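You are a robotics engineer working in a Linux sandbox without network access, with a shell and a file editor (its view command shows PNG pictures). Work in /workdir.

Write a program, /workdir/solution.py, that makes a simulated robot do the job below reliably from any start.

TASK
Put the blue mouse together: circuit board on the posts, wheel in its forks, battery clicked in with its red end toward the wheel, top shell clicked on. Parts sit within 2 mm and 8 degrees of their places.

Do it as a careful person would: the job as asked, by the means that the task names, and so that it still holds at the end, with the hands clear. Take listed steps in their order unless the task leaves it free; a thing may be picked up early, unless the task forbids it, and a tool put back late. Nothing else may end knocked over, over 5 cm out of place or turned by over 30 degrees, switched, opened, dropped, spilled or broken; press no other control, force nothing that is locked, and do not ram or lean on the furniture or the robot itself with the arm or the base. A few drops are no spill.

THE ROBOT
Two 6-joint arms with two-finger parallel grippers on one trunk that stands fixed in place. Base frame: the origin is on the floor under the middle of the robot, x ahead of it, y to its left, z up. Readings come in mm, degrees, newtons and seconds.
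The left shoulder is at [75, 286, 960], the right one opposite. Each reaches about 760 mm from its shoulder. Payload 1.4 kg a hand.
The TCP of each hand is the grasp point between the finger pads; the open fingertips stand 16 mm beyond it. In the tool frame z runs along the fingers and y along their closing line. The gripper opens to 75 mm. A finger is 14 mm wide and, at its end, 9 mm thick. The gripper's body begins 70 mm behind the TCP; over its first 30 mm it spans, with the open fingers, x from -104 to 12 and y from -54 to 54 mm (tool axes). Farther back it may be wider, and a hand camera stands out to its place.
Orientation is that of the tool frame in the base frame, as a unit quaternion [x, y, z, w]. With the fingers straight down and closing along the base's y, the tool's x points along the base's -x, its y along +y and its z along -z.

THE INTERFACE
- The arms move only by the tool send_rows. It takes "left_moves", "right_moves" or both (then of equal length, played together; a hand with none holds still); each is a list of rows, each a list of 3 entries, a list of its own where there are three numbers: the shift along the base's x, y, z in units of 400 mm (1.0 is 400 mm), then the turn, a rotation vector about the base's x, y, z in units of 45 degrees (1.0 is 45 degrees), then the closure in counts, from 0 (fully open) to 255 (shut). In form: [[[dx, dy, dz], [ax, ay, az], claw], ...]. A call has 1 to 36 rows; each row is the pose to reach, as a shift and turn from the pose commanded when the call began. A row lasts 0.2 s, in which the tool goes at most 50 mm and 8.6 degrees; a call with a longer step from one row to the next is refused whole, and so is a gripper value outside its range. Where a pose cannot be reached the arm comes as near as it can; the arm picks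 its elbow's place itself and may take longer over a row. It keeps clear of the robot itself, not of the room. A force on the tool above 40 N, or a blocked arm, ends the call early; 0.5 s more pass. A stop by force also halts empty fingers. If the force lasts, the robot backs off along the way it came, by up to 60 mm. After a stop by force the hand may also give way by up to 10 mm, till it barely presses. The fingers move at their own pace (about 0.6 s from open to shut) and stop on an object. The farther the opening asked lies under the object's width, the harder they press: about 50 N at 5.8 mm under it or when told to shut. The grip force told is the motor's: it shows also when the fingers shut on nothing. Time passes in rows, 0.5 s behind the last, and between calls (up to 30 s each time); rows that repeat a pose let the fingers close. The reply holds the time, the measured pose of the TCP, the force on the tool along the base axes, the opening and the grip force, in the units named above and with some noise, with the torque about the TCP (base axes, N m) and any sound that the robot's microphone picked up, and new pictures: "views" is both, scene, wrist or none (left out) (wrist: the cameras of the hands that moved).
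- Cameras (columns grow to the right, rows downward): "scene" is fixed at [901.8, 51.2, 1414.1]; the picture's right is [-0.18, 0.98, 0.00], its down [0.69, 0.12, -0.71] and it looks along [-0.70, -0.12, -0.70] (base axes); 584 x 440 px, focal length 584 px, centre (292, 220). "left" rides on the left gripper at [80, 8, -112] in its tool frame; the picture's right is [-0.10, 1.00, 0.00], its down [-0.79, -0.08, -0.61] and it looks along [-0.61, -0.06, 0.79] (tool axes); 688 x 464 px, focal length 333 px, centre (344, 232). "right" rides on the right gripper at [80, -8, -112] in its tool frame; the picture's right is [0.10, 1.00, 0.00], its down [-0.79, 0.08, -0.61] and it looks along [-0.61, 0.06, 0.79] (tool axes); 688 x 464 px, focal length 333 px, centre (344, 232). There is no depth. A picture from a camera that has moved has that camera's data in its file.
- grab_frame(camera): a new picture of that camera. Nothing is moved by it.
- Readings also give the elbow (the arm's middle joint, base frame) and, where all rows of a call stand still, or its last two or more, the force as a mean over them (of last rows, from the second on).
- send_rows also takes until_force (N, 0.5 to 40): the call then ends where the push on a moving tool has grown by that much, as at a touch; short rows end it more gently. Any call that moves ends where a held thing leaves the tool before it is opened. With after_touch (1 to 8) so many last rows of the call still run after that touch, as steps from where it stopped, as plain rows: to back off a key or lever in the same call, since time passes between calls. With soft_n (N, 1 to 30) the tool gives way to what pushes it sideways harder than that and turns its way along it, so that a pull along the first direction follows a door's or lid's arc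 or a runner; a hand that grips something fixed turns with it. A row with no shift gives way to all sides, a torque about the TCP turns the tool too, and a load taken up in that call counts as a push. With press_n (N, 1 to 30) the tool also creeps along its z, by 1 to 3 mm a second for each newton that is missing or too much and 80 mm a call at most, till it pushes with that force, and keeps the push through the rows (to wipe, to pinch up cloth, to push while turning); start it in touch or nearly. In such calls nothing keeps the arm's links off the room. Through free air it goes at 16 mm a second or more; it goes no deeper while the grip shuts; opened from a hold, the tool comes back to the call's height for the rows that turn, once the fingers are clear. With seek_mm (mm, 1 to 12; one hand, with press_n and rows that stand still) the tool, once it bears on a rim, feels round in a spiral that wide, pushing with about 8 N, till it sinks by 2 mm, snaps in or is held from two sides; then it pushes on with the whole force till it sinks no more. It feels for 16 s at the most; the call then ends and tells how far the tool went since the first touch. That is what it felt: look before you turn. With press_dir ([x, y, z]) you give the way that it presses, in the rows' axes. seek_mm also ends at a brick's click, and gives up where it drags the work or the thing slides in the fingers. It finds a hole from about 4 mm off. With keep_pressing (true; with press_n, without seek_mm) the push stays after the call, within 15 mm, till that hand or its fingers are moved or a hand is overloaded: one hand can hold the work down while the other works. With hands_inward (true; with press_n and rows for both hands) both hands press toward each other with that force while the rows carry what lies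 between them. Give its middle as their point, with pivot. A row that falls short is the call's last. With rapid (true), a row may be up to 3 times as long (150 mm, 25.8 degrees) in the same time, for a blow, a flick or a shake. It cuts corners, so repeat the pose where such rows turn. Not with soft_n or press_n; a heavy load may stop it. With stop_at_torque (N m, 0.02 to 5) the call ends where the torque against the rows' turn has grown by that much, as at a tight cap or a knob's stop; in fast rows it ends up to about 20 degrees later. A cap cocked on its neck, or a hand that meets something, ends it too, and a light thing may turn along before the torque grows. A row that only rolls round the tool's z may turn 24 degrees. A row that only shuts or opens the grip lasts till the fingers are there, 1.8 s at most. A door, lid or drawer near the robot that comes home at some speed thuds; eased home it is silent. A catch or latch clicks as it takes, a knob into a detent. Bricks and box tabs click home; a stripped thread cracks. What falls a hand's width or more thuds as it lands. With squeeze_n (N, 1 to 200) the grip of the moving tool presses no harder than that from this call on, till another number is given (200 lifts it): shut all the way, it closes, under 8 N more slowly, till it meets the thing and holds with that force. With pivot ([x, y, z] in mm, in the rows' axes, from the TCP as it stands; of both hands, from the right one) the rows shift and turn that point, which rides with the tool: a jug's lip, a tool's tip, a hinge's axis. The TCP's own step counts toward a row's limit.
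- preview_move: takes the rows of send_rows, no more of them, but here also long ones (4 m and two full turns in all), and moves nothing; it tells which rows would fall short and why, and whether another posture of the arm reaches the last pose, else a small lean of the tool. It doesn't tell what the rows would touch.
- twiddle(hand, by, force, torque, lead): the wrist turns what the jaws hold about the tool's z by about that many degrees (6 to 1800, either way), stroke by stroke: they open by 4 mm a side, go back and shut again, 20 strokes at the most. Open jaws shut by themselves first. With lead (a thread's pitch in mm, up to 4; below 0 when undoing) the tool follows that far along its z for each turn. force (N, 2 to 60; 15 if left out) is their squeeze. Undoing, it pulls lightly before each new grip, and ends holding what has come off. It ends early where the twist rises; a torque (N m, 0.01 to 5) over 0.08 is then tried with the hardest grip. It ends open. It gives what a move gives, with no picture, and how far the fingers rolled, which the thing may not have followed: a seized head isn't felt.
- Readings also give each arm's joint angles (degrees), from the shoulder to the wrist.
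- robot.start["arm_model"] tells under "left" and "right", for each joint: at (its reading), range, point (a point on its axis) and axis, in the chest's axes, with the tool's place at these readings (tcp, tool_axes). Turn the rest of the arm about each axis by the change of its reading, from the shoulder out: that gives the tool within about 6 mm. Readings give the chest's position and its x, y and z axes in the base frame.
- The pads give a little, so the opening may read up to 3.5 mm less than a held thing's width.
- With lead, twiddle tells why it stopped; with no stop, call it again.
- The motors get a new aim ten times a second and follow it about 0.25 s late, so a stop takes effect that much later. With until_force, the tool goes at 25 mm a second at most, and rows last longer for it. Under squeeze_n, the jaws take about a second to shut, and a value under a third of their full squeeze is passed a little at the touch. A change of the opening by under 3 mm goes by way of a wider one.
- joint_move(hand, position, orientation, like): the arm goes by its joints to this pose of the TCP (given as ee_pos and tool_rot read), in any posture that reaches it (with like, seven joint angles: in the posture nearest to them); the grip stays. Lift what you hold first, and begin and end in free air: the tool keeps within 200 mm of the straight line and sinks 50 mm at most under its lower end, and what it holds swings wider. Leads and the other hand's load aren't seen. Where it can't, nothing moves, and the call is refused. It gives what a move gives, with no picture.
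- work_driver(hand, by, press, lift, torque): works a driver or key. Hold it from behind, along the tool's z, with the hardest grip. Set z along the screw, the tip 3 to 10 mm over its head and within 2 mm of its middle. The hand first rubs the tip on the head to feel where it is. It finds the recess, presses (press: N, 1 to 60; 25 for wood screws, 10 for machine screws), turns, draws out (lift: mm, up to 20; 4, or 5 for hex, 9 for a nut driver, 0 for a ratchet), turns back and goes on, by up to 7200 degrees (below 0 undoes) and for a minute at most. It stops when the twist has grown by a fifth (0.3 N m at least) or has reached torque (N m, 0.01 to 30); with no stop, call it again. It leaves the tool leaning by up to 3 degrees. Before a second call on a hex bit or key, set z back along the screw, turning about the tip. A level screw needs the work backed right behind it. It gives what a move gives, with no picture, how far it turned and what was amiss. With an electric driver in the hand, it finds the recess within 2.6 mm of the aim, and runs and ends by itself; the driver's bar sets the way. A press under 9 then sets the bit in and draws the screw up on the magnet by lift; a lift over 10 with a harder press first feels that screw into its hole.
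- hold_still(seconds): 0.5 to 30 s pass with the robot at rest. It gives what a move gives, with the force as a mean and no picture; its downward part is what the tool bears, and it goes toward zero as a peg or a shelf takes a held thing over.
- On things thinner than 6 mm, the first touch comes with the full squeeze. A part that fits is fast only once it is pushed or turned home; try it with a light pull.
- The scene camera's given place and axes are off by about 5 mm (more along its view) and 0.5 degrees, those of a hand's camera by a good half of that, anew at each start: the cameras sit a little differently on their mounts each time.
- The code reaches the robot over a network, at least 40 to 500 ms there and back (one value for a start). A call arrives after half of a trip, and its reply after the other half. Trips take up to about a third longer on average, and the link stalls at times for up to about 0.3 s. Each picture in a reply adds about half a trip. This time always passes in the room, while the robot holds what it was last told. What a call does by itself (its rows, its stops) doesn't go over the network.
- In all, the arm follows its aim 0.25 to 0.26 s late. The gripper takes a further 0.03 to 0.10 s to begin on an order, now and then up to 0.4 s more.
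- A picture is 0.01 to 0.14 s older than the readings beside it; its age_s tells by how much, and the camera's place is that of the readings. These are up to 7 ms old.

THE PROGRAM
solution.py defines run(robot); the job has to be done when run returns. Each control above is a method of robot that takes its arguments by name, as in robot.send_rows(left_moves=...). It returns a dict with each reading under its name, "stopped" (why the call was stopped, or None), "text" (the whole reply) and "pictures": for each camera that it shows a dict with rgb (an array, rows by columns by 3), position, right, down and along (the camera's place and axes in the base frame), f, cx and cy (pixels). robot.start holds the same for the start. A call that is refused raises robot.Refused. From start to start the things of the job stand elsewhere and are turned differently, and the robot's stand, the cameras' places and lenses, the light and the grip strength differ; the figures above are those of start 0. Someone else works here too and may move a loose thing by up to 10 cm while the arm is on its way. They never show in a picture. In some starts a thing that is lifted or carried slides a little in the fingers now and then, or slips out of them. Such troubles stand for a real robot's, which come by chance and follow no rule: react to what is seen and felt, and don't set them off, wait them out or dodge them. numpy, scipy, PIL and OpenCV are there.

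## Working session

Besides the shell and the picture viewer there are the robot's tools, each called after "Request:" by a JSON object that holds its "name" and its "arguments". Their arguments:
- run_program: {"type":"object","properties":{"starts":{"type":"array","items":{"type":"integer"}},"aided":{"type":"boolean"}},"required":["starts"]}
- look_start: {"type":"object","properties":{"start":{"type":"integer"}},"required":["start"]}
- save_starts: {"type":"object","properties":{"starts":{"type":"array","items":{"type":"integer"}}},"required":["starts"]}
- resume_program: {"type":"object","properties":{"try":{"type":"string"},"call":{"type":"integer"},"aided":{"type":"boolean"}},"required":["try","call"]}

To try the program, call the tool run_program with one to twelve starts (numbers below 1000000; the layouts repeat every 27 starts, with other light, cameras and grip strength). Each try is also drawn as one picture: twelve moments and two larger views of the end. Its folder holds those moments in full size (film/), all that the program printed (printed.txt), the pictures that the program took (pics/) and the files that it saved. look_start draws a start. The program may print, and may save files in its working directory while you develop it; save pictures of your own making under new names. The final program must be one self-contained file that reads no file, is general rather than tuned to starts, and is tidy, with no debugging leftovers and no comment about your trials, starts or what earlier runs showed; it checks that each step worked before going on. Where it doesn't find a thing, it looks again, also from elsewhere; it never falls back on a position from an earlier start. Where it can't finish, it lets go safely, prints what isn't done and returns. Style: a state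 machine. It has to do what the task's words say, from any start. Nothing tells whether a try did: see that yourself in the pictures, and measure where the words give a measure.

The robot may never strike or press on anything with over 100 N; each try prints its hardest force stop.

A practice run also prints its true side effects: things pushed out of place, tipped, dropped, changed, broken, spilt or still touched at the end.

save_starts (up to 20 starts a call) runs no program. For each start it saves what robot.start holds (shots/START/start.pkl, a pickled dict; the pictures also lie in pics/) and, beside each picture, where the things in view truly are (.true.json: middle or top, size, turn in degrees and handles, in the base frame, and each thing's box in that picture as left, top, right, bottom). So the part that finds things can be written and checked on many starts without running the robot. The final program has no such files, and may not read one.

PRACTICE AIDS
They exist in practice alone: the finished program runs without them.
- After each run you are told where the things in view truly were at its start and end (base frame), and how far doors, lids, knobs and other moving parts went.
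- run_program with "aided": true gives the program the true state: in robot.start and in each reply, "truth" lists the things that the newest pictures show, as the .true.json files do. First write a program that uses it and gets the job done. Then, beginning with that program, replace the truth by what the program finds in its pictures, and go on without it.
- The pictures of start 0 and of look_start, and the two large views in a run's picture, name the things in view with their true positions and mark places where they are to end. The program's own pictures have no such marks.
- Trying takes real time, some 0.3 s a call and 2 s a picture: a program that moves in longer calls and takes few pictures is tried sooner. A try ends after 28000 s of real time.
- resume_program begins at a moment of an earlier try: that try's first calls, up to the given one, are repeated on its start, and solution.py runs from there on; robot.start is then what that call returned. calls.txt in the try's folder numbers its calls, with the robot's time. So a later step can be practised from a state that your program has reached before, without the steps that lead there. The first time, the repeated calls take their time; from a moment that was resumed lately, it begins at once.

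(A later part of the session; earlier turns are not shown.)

View /workdir/view/scenes0.png

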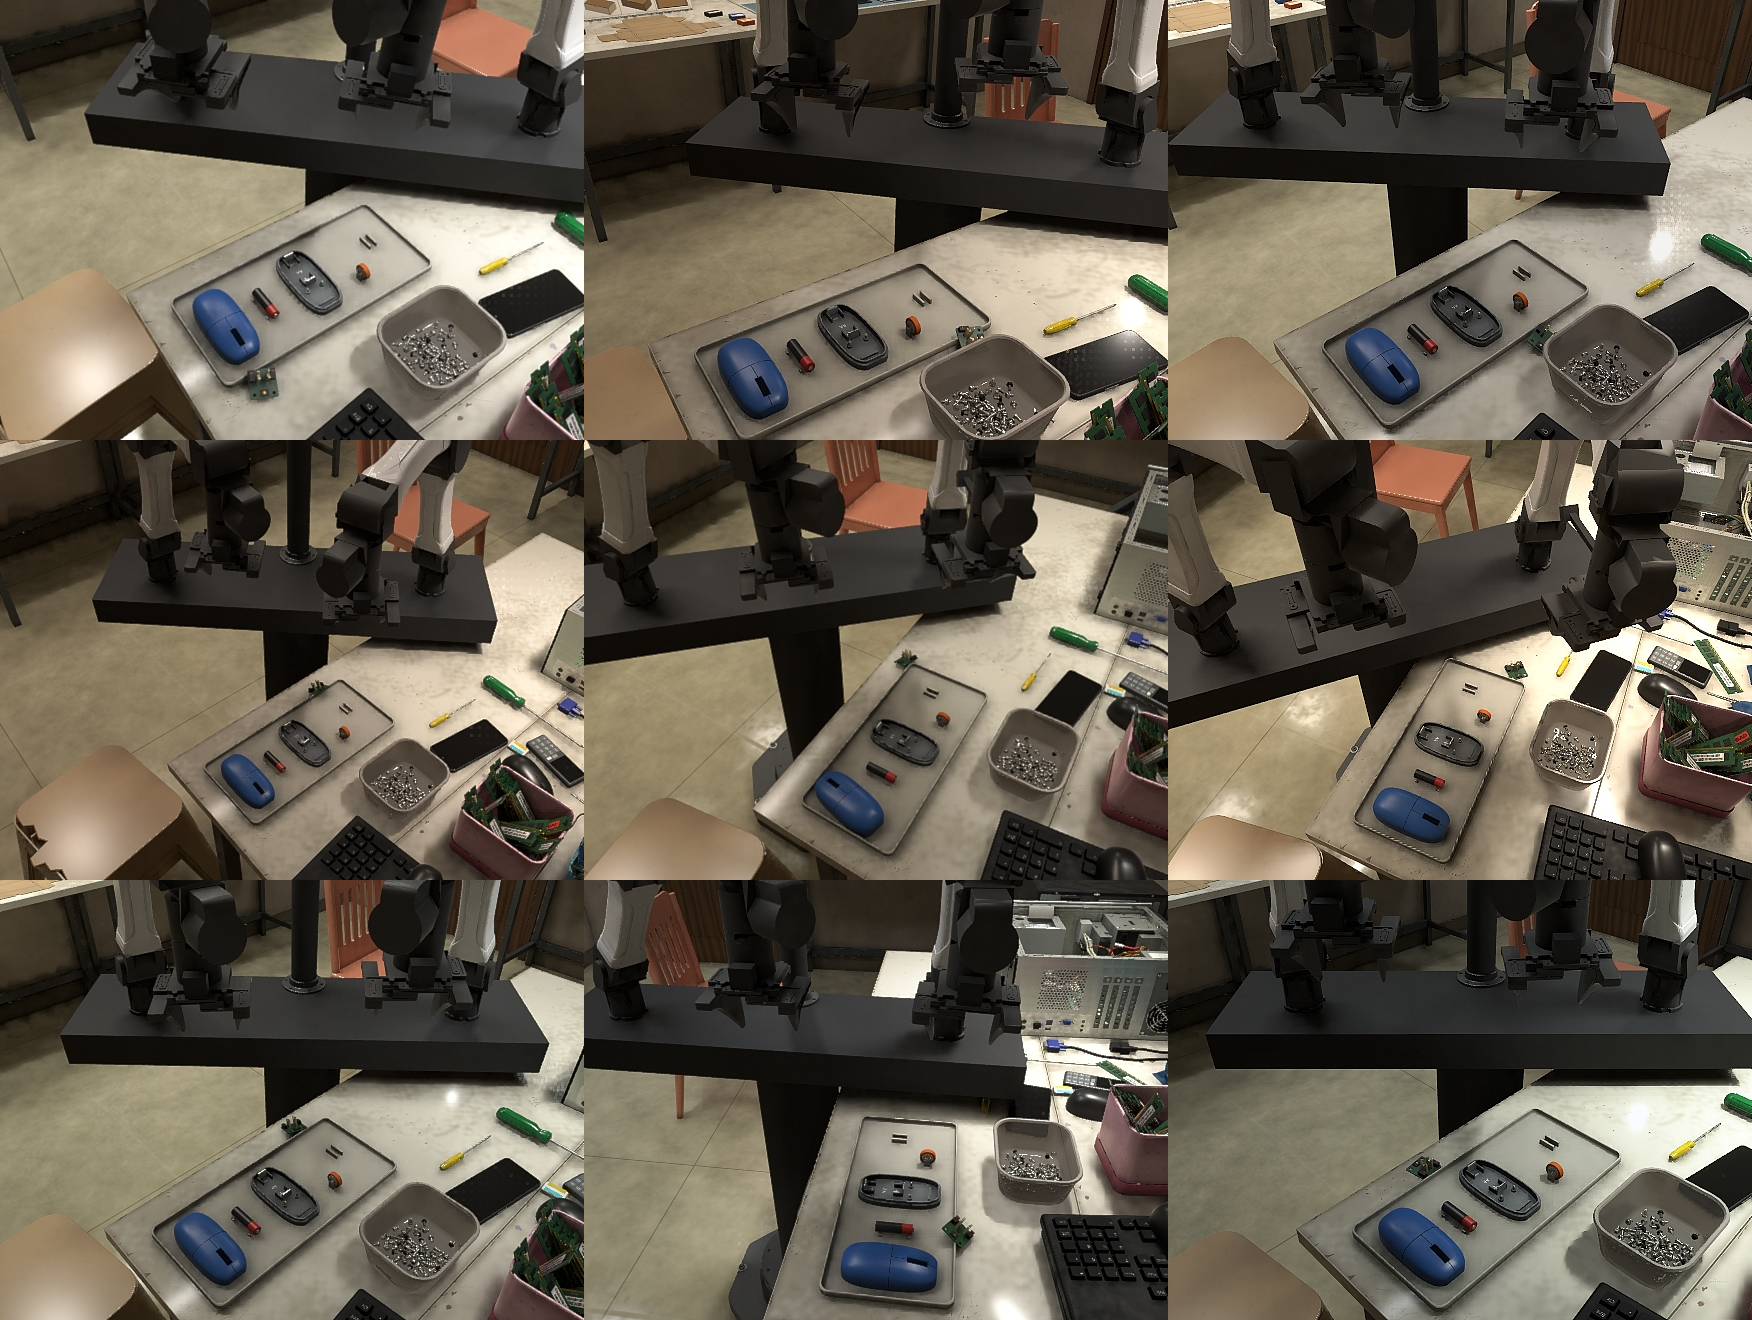

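View /workdir/view/scenes1.png

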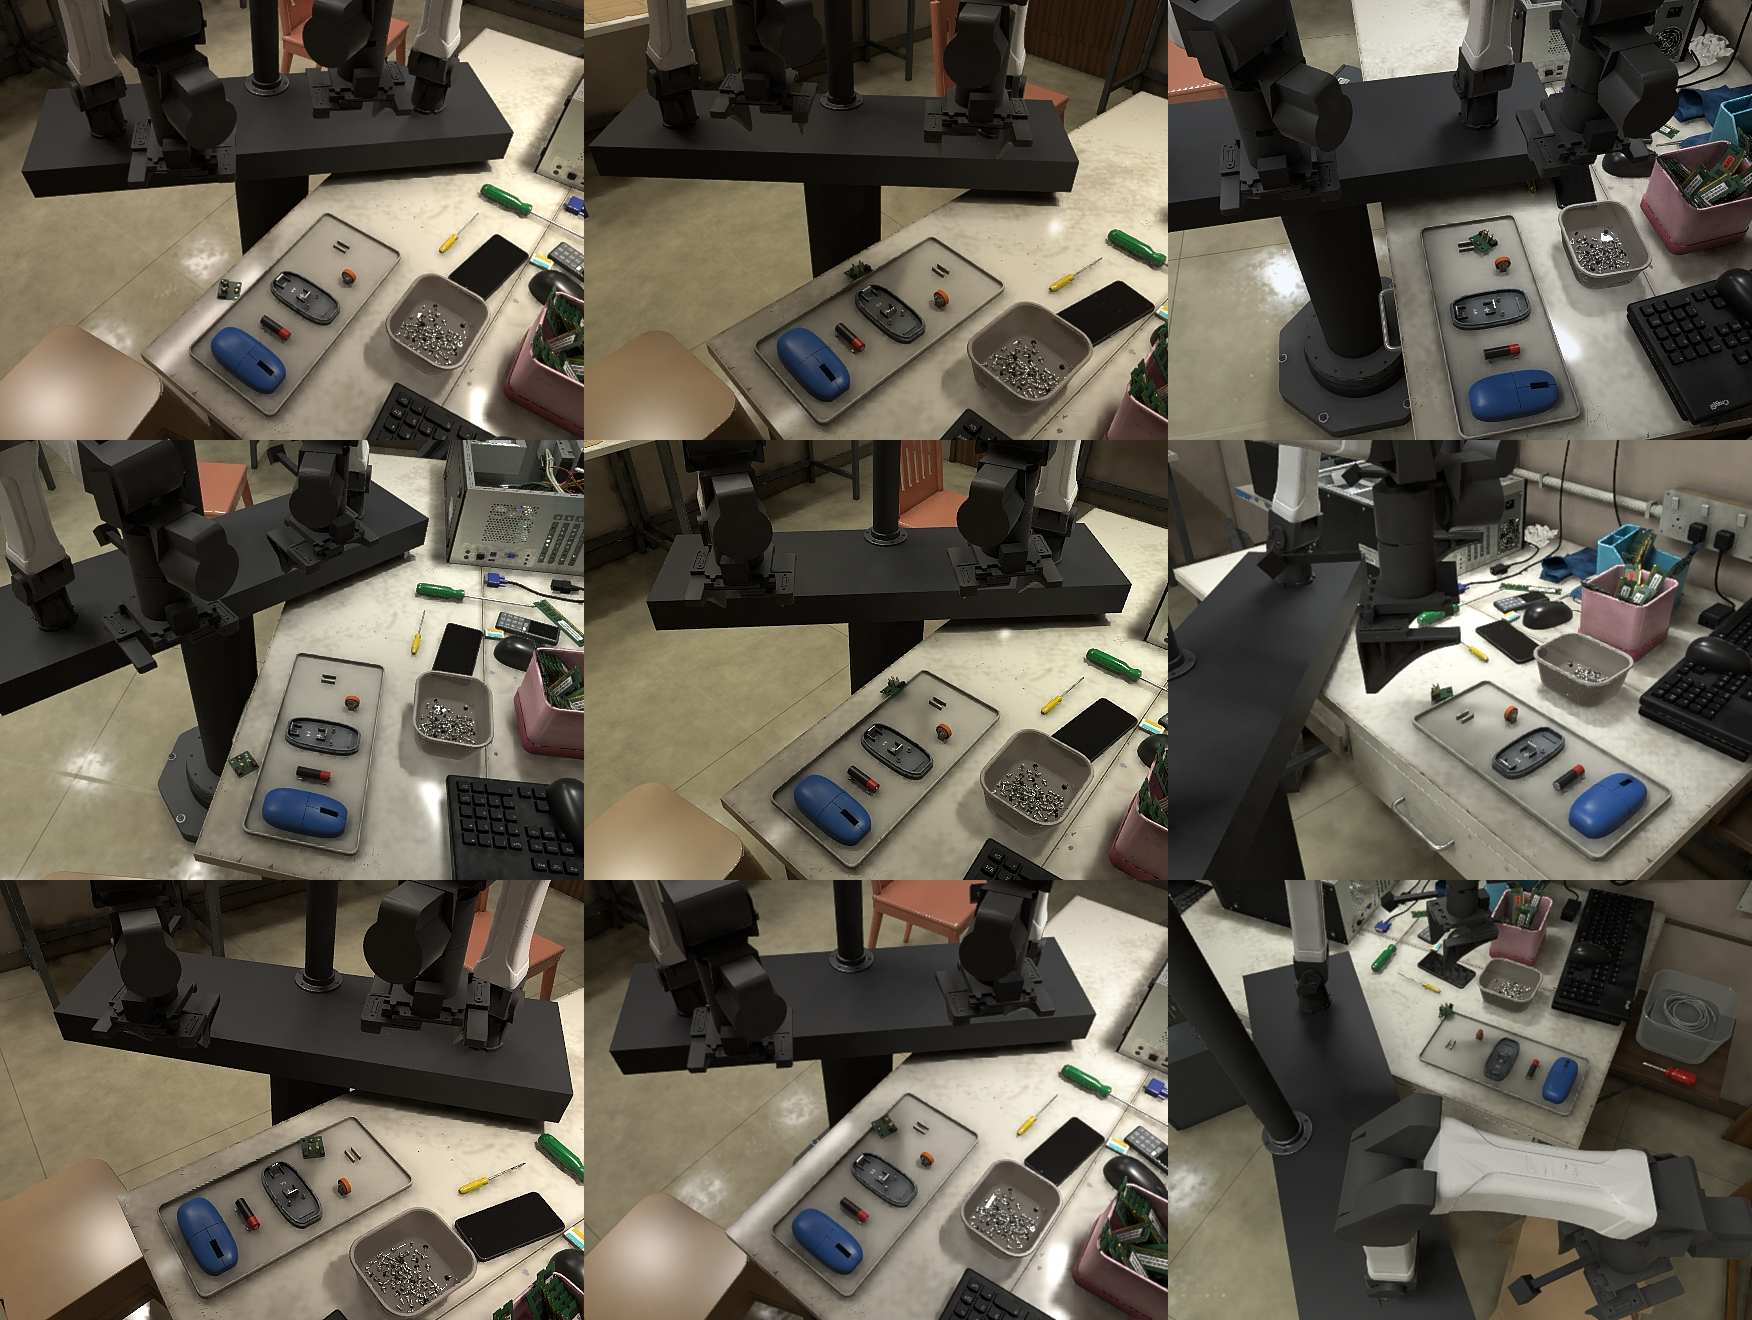

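View /workdir/view/scenes2.png

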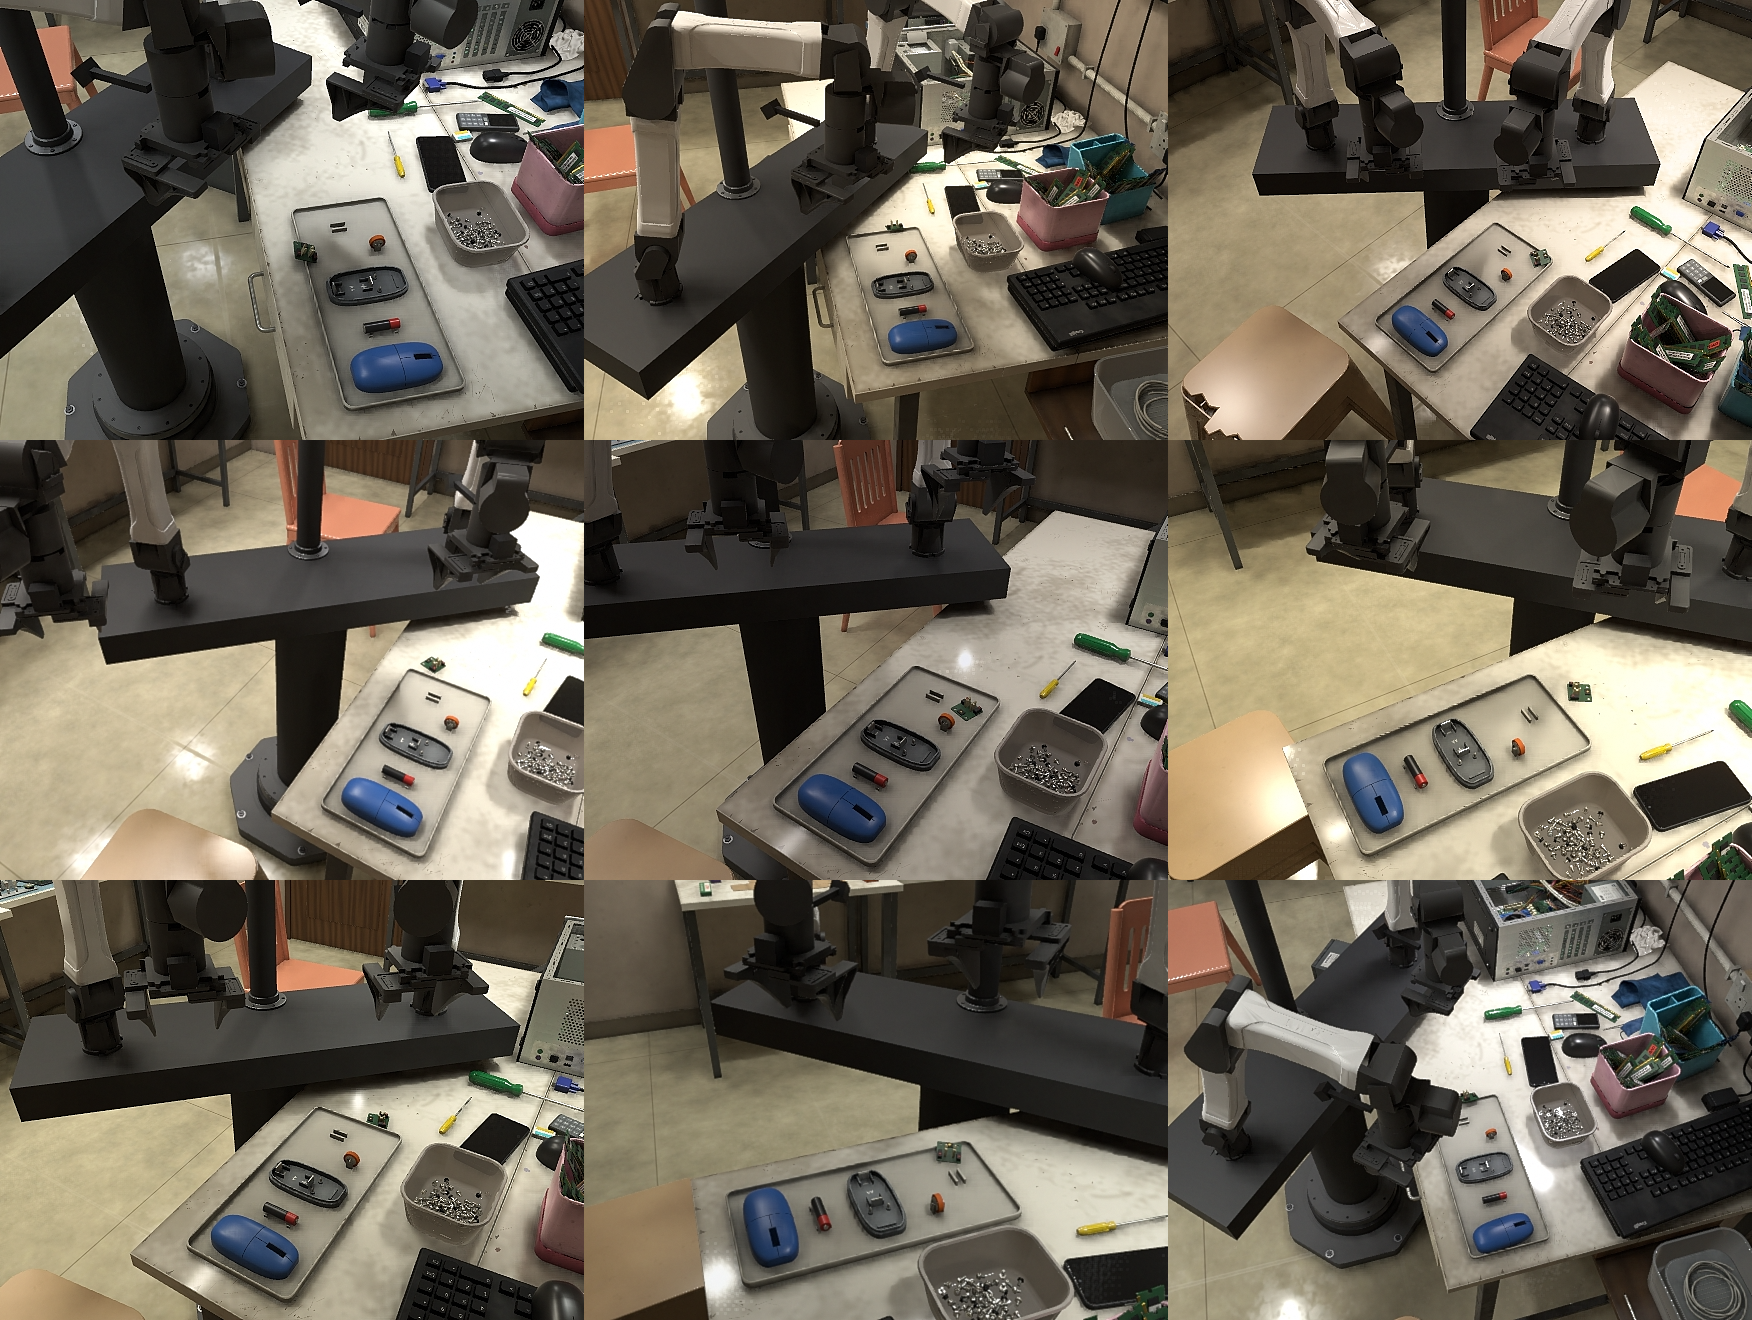

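Request:
{"name": "look_start", "arguments": {"start": 7}}

```text
time_s: 0.0
left_ee_pos: [281.5, 320.2, 977.0]
left_tool_rot: [0.003, 1.0, -0.003, 0.002]
left_contact_force: [0.1, 0.8, -0.9]
left_ft_torque: [0.01, 0.02, -0.02]
left_opening: 75.0
left_grasp_force: 0.0
left_joint angles: [-4.5, -1.4, 0.0, 106.6, 74.6, 89.6, -5.0]
left_elbow: [74.0, 300.6, 1227.0]
right_ee_pos: [269.2, 48.4, 977.7]
right_tool_rot: [-0.002, 1.0, 0.001, 0.003]
right_contact_force: [0.5, 0.0, -0.2]
right_ft_torque: [-0.02, 0.0, 0.01]
right_opening: 75.1
right_grasp_force: 0.0
right_joint angles: [54.1, 38.0, 0.0, 54.3, 87.4, 90.2, 53.9]
right_elbow: [167.7, -150.7, 1165.9]
chest position: [0.1, 0.2, 960.0]
chest axes: [[1.0, 0.0, 0.0], [0.0, 1.0, 0.0], [0.0, 0.0, 1.0]]
pictures: runs/003_start7/pics/000_scene.png, runs/003_start7/pics/000_right.png, runs/003_start7/pics/000_left.png
```

```bash
cd /workdir; python3 -c "
import cv2, numpy as np
ims=[cv2.imread(f'shots/{i}/pics/000_{c}.png') for i,c in [(0,'left'),(7,'left'),(8,'right'),(11,'left'),(22,'left'),(25,'right')]]
cv2.imwrite('view/w.png',np.vstack([np.hstack(ims[0:2]),np.hstack(ims[2:4]),np.hstack(ims[4:6])]))
"
```

```text
(no output)
```

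View /workdir/view/w.png

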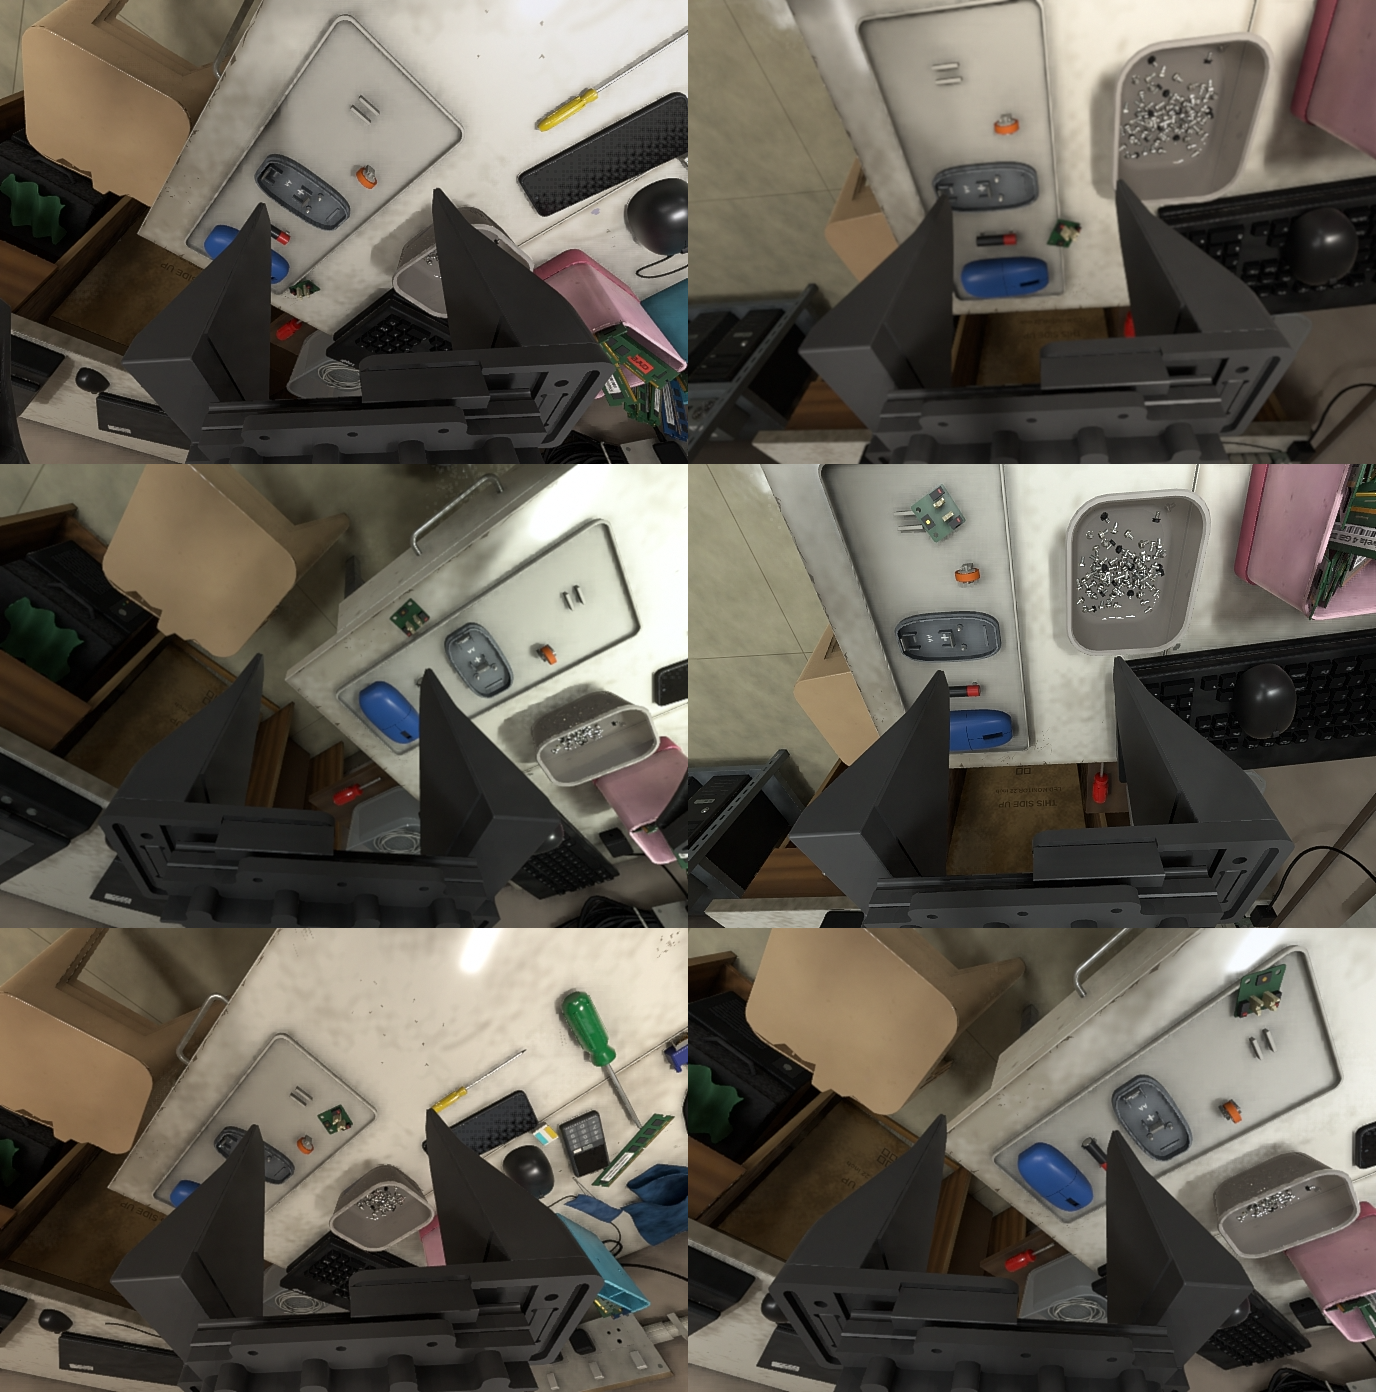

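View /workdir/runs/003_start7/pics/000_left.png

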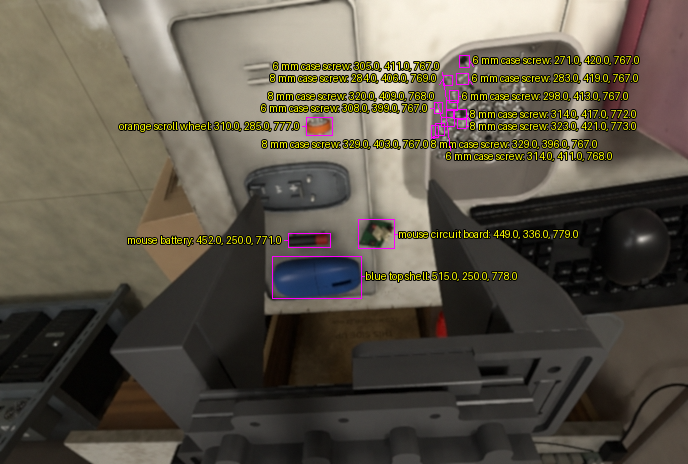

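View /workdir/view/w.png

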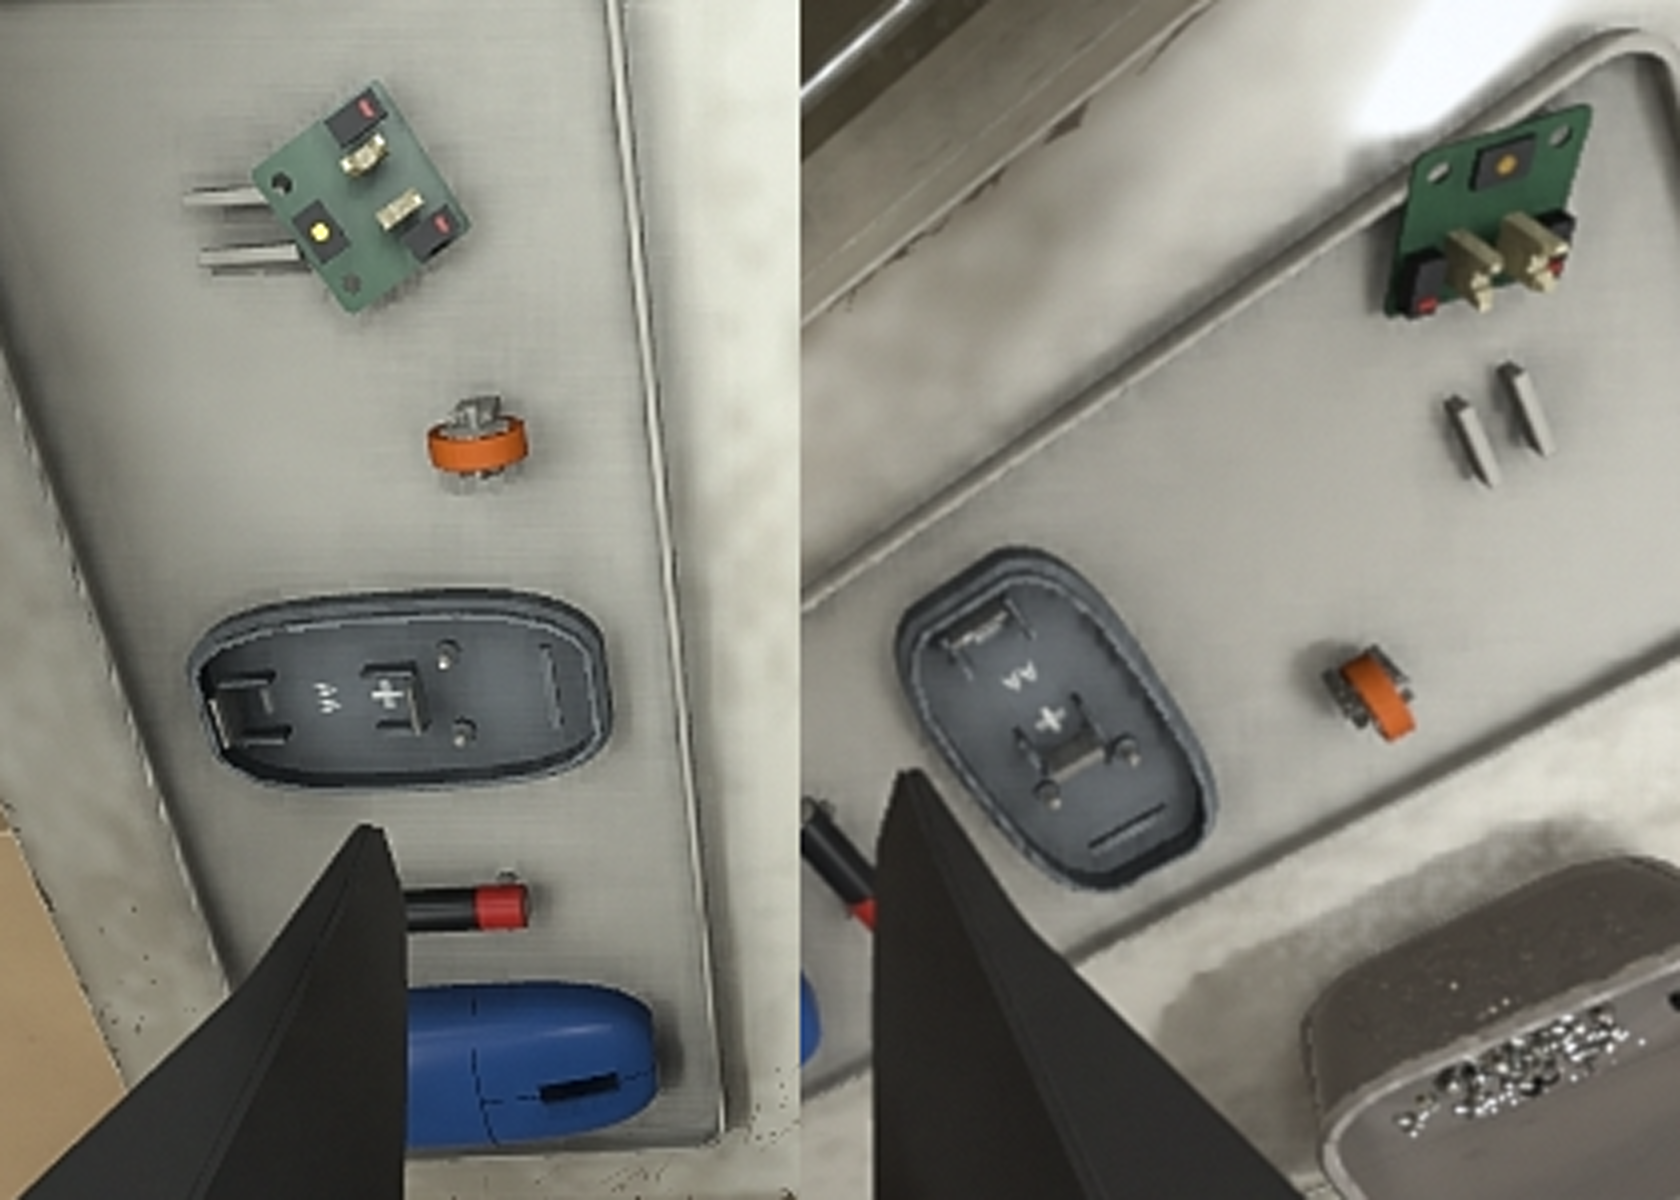

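```bash
cd /workdir; cat > dev/explib.py <<'EOF'
import pickle, time
import numpy as np
from scipy.spatial.transform import Rotation as Rot

DOWN = np.diag([-1.0, 1.0, -1.0])
def rz(d): return Rot.from_euler('z', d, degrees=True).as_matrix()
def ry(d): return Rot.from_euler('y', d, degrees=True).as_matrix()
def rx(d): return Rot.from_euler('x', d, degrees=True).as_matrix()
def rv(R): return np.degrees(Rot.from_matrix(R).as_rotvec())

class Ex:
    def __init__(s, robot):
        s.r = robot; s.last = dict(robot.start); s.claw = {'left': 0, 'right': 0}; s.log = []
        s.truth = {}
        s.note(robot.start, 'start')
    def note(s, rep, tag, **kw):
        s.last.update({k: v for k, v in rep.items() if k != 'pictures'})
        tr = rep.get('truth')
        if tr:
            for t in (tr['things'] if isinstance(tr, dict) and 'things' in tr else tr):
                if isinstance(t, dict): s.truth[t['name']] = t
        s.log.append(dict(tag=tag, rep=rep, **kw))
        return rep
    def pose(s, h):
        return np.array(s.last[h + '_ee_pos']), Rot.from_quat(s.last[h + '_tool_rot']).as_matrix()
    def rel(s, h, dp, dr=(0, 0, 0), claw=None, step=25, rstep=7, hold=1, tag='', views='none', **kw):
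        if claw is not None: s.claw[h] = claw
        dp = np.array(dp, float); dr = np.array(dr, float)
        n = int(max(1, np.ceil(np.linalg.norm(dp) / step), np.ceil(np.linalg.norm(dr) / rstep)))
        n = min(n, 36 - hold)
        rows = [[list(dp * min(1, (i + 1) / n) / 400), list(dr * min(1, (i + 1) / n) / 45), int(s.claw[h])] for i in range(n + hold)]
        rep = s.r.send_rows(**{h + '_moves': rows}, views=views, **kw)
        return s.note(rep, tag, hand=h, dp=dp, dr=dr, kw=kw)
    def goto(s, h, p, R, it=1, **kw):
        for i in range(it):
            p0, R0 = s.pose(h)
            rep = s.rel(h, np.array(p) - p0, rv(R @ R0.T), **kw)
            p1, R1 = s.pose(h)
            print('goto', h, np.round(p, 1), 'err', np.round(p1 - p, 1), np.round(rv(R1 @ R.T), 1), 'F', rep[h + '_contact_force'], rep['stopped'], 'q', rep[h + '_joint angles'], 't', rep['time_s'])
        return rep
    def pic(s, cam, tag=''):
        rep = s.r.grab_frame(camera=cam)
        return s.note(rep, tag, cam=cam)
    def save(s):
        pickle.dump(s.log, open('log.pkl', 'wb'))
EOF
cat > dev/ex1.py <<'EOF'
def run(robot):
    e = Ex(robot)
    print([k for k in dir(robot) if not k.startswith('_')])
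    print(robot.start.get('truth'))
    try:
        c = np.array([375, -21, 772.])
        e.goto('left', [260, 300, 980], DOWN)
        h = 'right'
        first = True
        for yaw in [0, -45, -70, 0, 45, 90, 135]:
            R = rz(yaw) @ DOWN
            rep = e.goto(h, c + [0, 0, 60], R, it=2)
            if first: print(rep['text'])
            rep = e.pic(h, f'base{yaw}')
            if first: print(rep['text']); print(rep.keys()); print(rep.get('truth'))
            first = False
        for name, c in [('wheel', [350, 53, 777.]), ('board', [544, -49, 776.]), ('battery', [425, -72, 771.]), ('top', [470, -117, 778.])]:
            c = np.array(c)
            for yaw in [135, 45, -45] if name in ('wheel', 'battery') else [-45, 45, 135]:
                R = rz(yaw) @ DOWN
                e.goto(h, c + [0, 0, 55], R, it=2)
                e.pic(h, f'{name}{yaw}')
    finally:
        e.save()
EOF
cat dev/explib.py dev/ex1.py > solution.py
```

```text
(no output)
```

Request:
{"name": "run_program", "arguments": {"starts": [0], "aided": true}}

```text
start 0: the program ran to its end; ended at 100 s after 58 calls; force stops 0; side effects: none; picture: runs/004_start0/film.png
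truly, at the start (base frame, mm): mouse circuit board middle [544.0, -49.0, 776.0], turned 112.0 degrees; orange scroll wheel middle [350.0, 53.0, 777.0], turned -45.0 degrees; mouse battery middle [425.0, -72.0, 771.0], turned -45.0 degrees; blue top shell middle [470.0, -117.0, 778.0], turned -45.0 degrees; mouse bottom shell middle [375.0, -21.0, 772.0], turned -45.0 degrees; shallow service tray middle [378.0, -25.0, 770.0], turned -45.0 degrees; yellow screwdriver middle [271.0, 269.0, 766.0], turned 129.0 degrees; 8 mm case screw middle [417.0, 157.0, 769.0], turned -135.0 degrees; 6 mm case screw middle [429.0, 136.0, 767.0], turned -145.0 degrees; 8 mm case screw middle [442.0, 118.0, 767.0], turned 60.0 degrees; 6 mm case screw middle [432.0, 152.0, 767.0], turned -123.0 degrees; 6 mm case screw middle [418.0, 177.0, 767.0], turned 114.0 degrees; 8 mm case screw middle [447.0, 123.0, 767.0], turned -108.0 degrees; 8 mm case screw middle [445.0, 133.0, 768.0], turned 166.0 degrees; 8 mm case screw middle [446.0, 144.0, 772.0], turned 153.0 degrees; 8 mm case screw middle [456.0, 140.0, 773.0], turned -108.0 degrees
truly, at the end (base frame, mm): mouse circuit board middle [544.0, -49.0, 776.0], turned 112.0 degrees; orange scroll wheel middle [350.0, 53.0, 777.0], turned -45.0 degrees; mouse battery middle [425.0, -72.0, 771.0], turned -45.0 degrees; blue top shell middle [470.0, -117.0, 778.0], turned -45.0 degrees; shallow service tray middle [378.0, -25.0, 770.0], turned -45.0 degrees; mouse bottom shell middle [375.0, -21.0, 772.0], turned -45.0 degrees; yellow screwdriver middle [271.0, 269.0, 766.0], turned 129.0 degrees; green screwdriver middle [262.0, 421.0, 771.0], turned 43.0 degrees; smartphone middle [351.0, 289.0, 764.0], turned -55.0 degrees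; eraser middle [354.0, 379.0, 764.0], turned -43.0 degrees; 8 mm case screw middle [442.0, 118.0, 767.0], turned 60.0 degrees; 5 mm case screw middle [480.0, 125.0, 767.0], turned 57.0 degrees; 8 mm case screw middle [447.0, 123.0, 767.0], turned -108.0 degrees; 8 mm case screw middle [445.0, 133.0, 768.0], turned 166.0 degrees; bench drawer middle [357.0, 53.0, 661.0], slid to 0.0 (shut 0.0, open 300.0); 6 mm case screw middle [429.0, 136.0, 767.0], turned -145.0 degrees
truly, parts that move: bench drawer slides from 0 (shut) to 300 (open) mm: 0 at the start, 0 to 0 on the way, 0 at the end
.2, 0.0, 17.3, 82.2, 90.0, 73.1] t 55.8
goto right [544. -49. 831.] err [-22.8  36.6  10.8] [ 3.7 -7.1 -0.3] F [-4.2, -2.4, 0.4] None q [27.5, 73.8, 0.0, 19.0, 79.1, 90.1, 72.8] t 56.9
goto right [544. -49. 831.] err [-27.2  34.   -1.3] [  6.8  -2.2 -88.1] F [0.0, -1.0, -1.4] None q [27.5, 76.8, 0.0, 15.6, 81.2, 90.0, 70.7] t 58.8
goto right [544. -49. 831.] err [-31.9  30.6  -7.4] [  5.3  -1.9 -86.2] F [-0.1, 0.4, -2.7] None q [27.5, 78.1, 0.0, 14.2, 82.6, 90.1, 68.8] t 59.9
goto right [544. -49. 831.] err [-30.6  29.8   6.5] [   9.4    3.8 -172.6] F [0.3, 0.9, -0.7] None q [27.5, 74.0, 0.0, 19.3, 80.0, 90.2, 65.4] t 61.8
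goto right [544. -49. 831.] err [-35.8  26.1 -13. ] [   6.5    2.3 -169.5] F [-4.2, -1.9, -1.4] None q [27.6, 77.6, 0.0, 16.3, 81.4, 90.2, 62.1] t 63.0
goto right [425. -72. 826.] err [-14.7 -10.2  11.7] [ 0.8 -2.9  0.1] F [0.9, 0.6, 0.2] None q [38.5, 33.0, 0.0, 95.4, 48.9, 91.3, -96.7] t 69.8
goto right [425. -72. 826.] err [-1.   1.6  3.1] [ 0.2 -0.6  0.3] F [-4.9, -3.4, -0.3] None q [38.1, 39.1, 0.0, 87.0, 53.3, 90.2, -97.2] t 71.2
goto right [425. -72. 826.] err [1.1 1.3 1. ] [ 0.2 -0.3  0.3] F [3.6, 3.2, 0.6] None q [33.2, 51.8, 0.0, 64.8, 63.1, 89.9, -12.1] t 75.7
goto right [425. -72. 826.] err [ 0.   0.2 -0.6] [ 0.1 -0.1  0. ] F [0.8, -0.1, 0.2] None q [33.2, 51.9, 0.0, 65.0, 63.1, 89.9, -12.0] t 77.0
goto right [425. -72. 826.] err [-2.  -0.9 -3.5] [-0.1  0.4 -0. ] F [2.7, 1.6, -0.6] None q [26.4, 44.4, 0.0, 79.2, 56.7, 89.8, 71.4] t 81.5
goto right [425. -72. 826.] err [ 0.9 -0.5 -0.2] [ 0.4  0.1 -0.2] F [1.4, 1.2, -0.7] None q [26.2, 44.2, 0.0, 78.7, 56.9, 89.7, 71.4] t 82.9
goto right [ 470. -117.  833.] err [0.2 1.7 3.4] [ 0.2 -0.7 -0.3] F [-2.8, -0.7, 0.3] None q [19.2, 48.7, 0.0, 68.1, 62.4, 90.1, 64.5] t 85.4
goto right [ 470. -117.  833.] err [ 0.8 -0.5  1. ] [ 0.1 -0.   0.2] F [-0.5, 0.2, -0.3] None q [18.9, 49.6, 0.0, 67.2, 63.1, 90.0, 63.8] t 86.8
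goto right [ 470. -117.  833.] err [-0.4 -2.4 -4.8] [-0.5 -0.1 -0.8] F [2.1, -0.1, -0.8] None q [25.8, 56.6, 0.0, 55.6, 68.0, 90.4, -18.5] t 91.3
goto right [ 470. -117.  833.] err [-1.5 -1.7 -2.4] [-0.3  0.1  0.4] F [-0.5, -0.3, -0.2] None q [25.9, 56.3, 0.0, 55.7, 68.3, 90.2, -19.5] t 92.9
goto right [ 470. -117.  833.] err [1.3 2.4 2.6] [ 0.1  0.8 -0. ] F [0.8, -0.2, -0.2] None q [29.4, 43.0, 0.0, 78.5, 59.2, 89.5, -105.6] t 97.4
goto right [ 470. -117.  833.] err [-0.6  0.3  0.2] [0.2 0.2 0.2] F [0.6, 0.4, -0.4] None q [29.4, 42.0, 0.0, 80.9, 57.2, 89.7, -105.8] t 98.7
```

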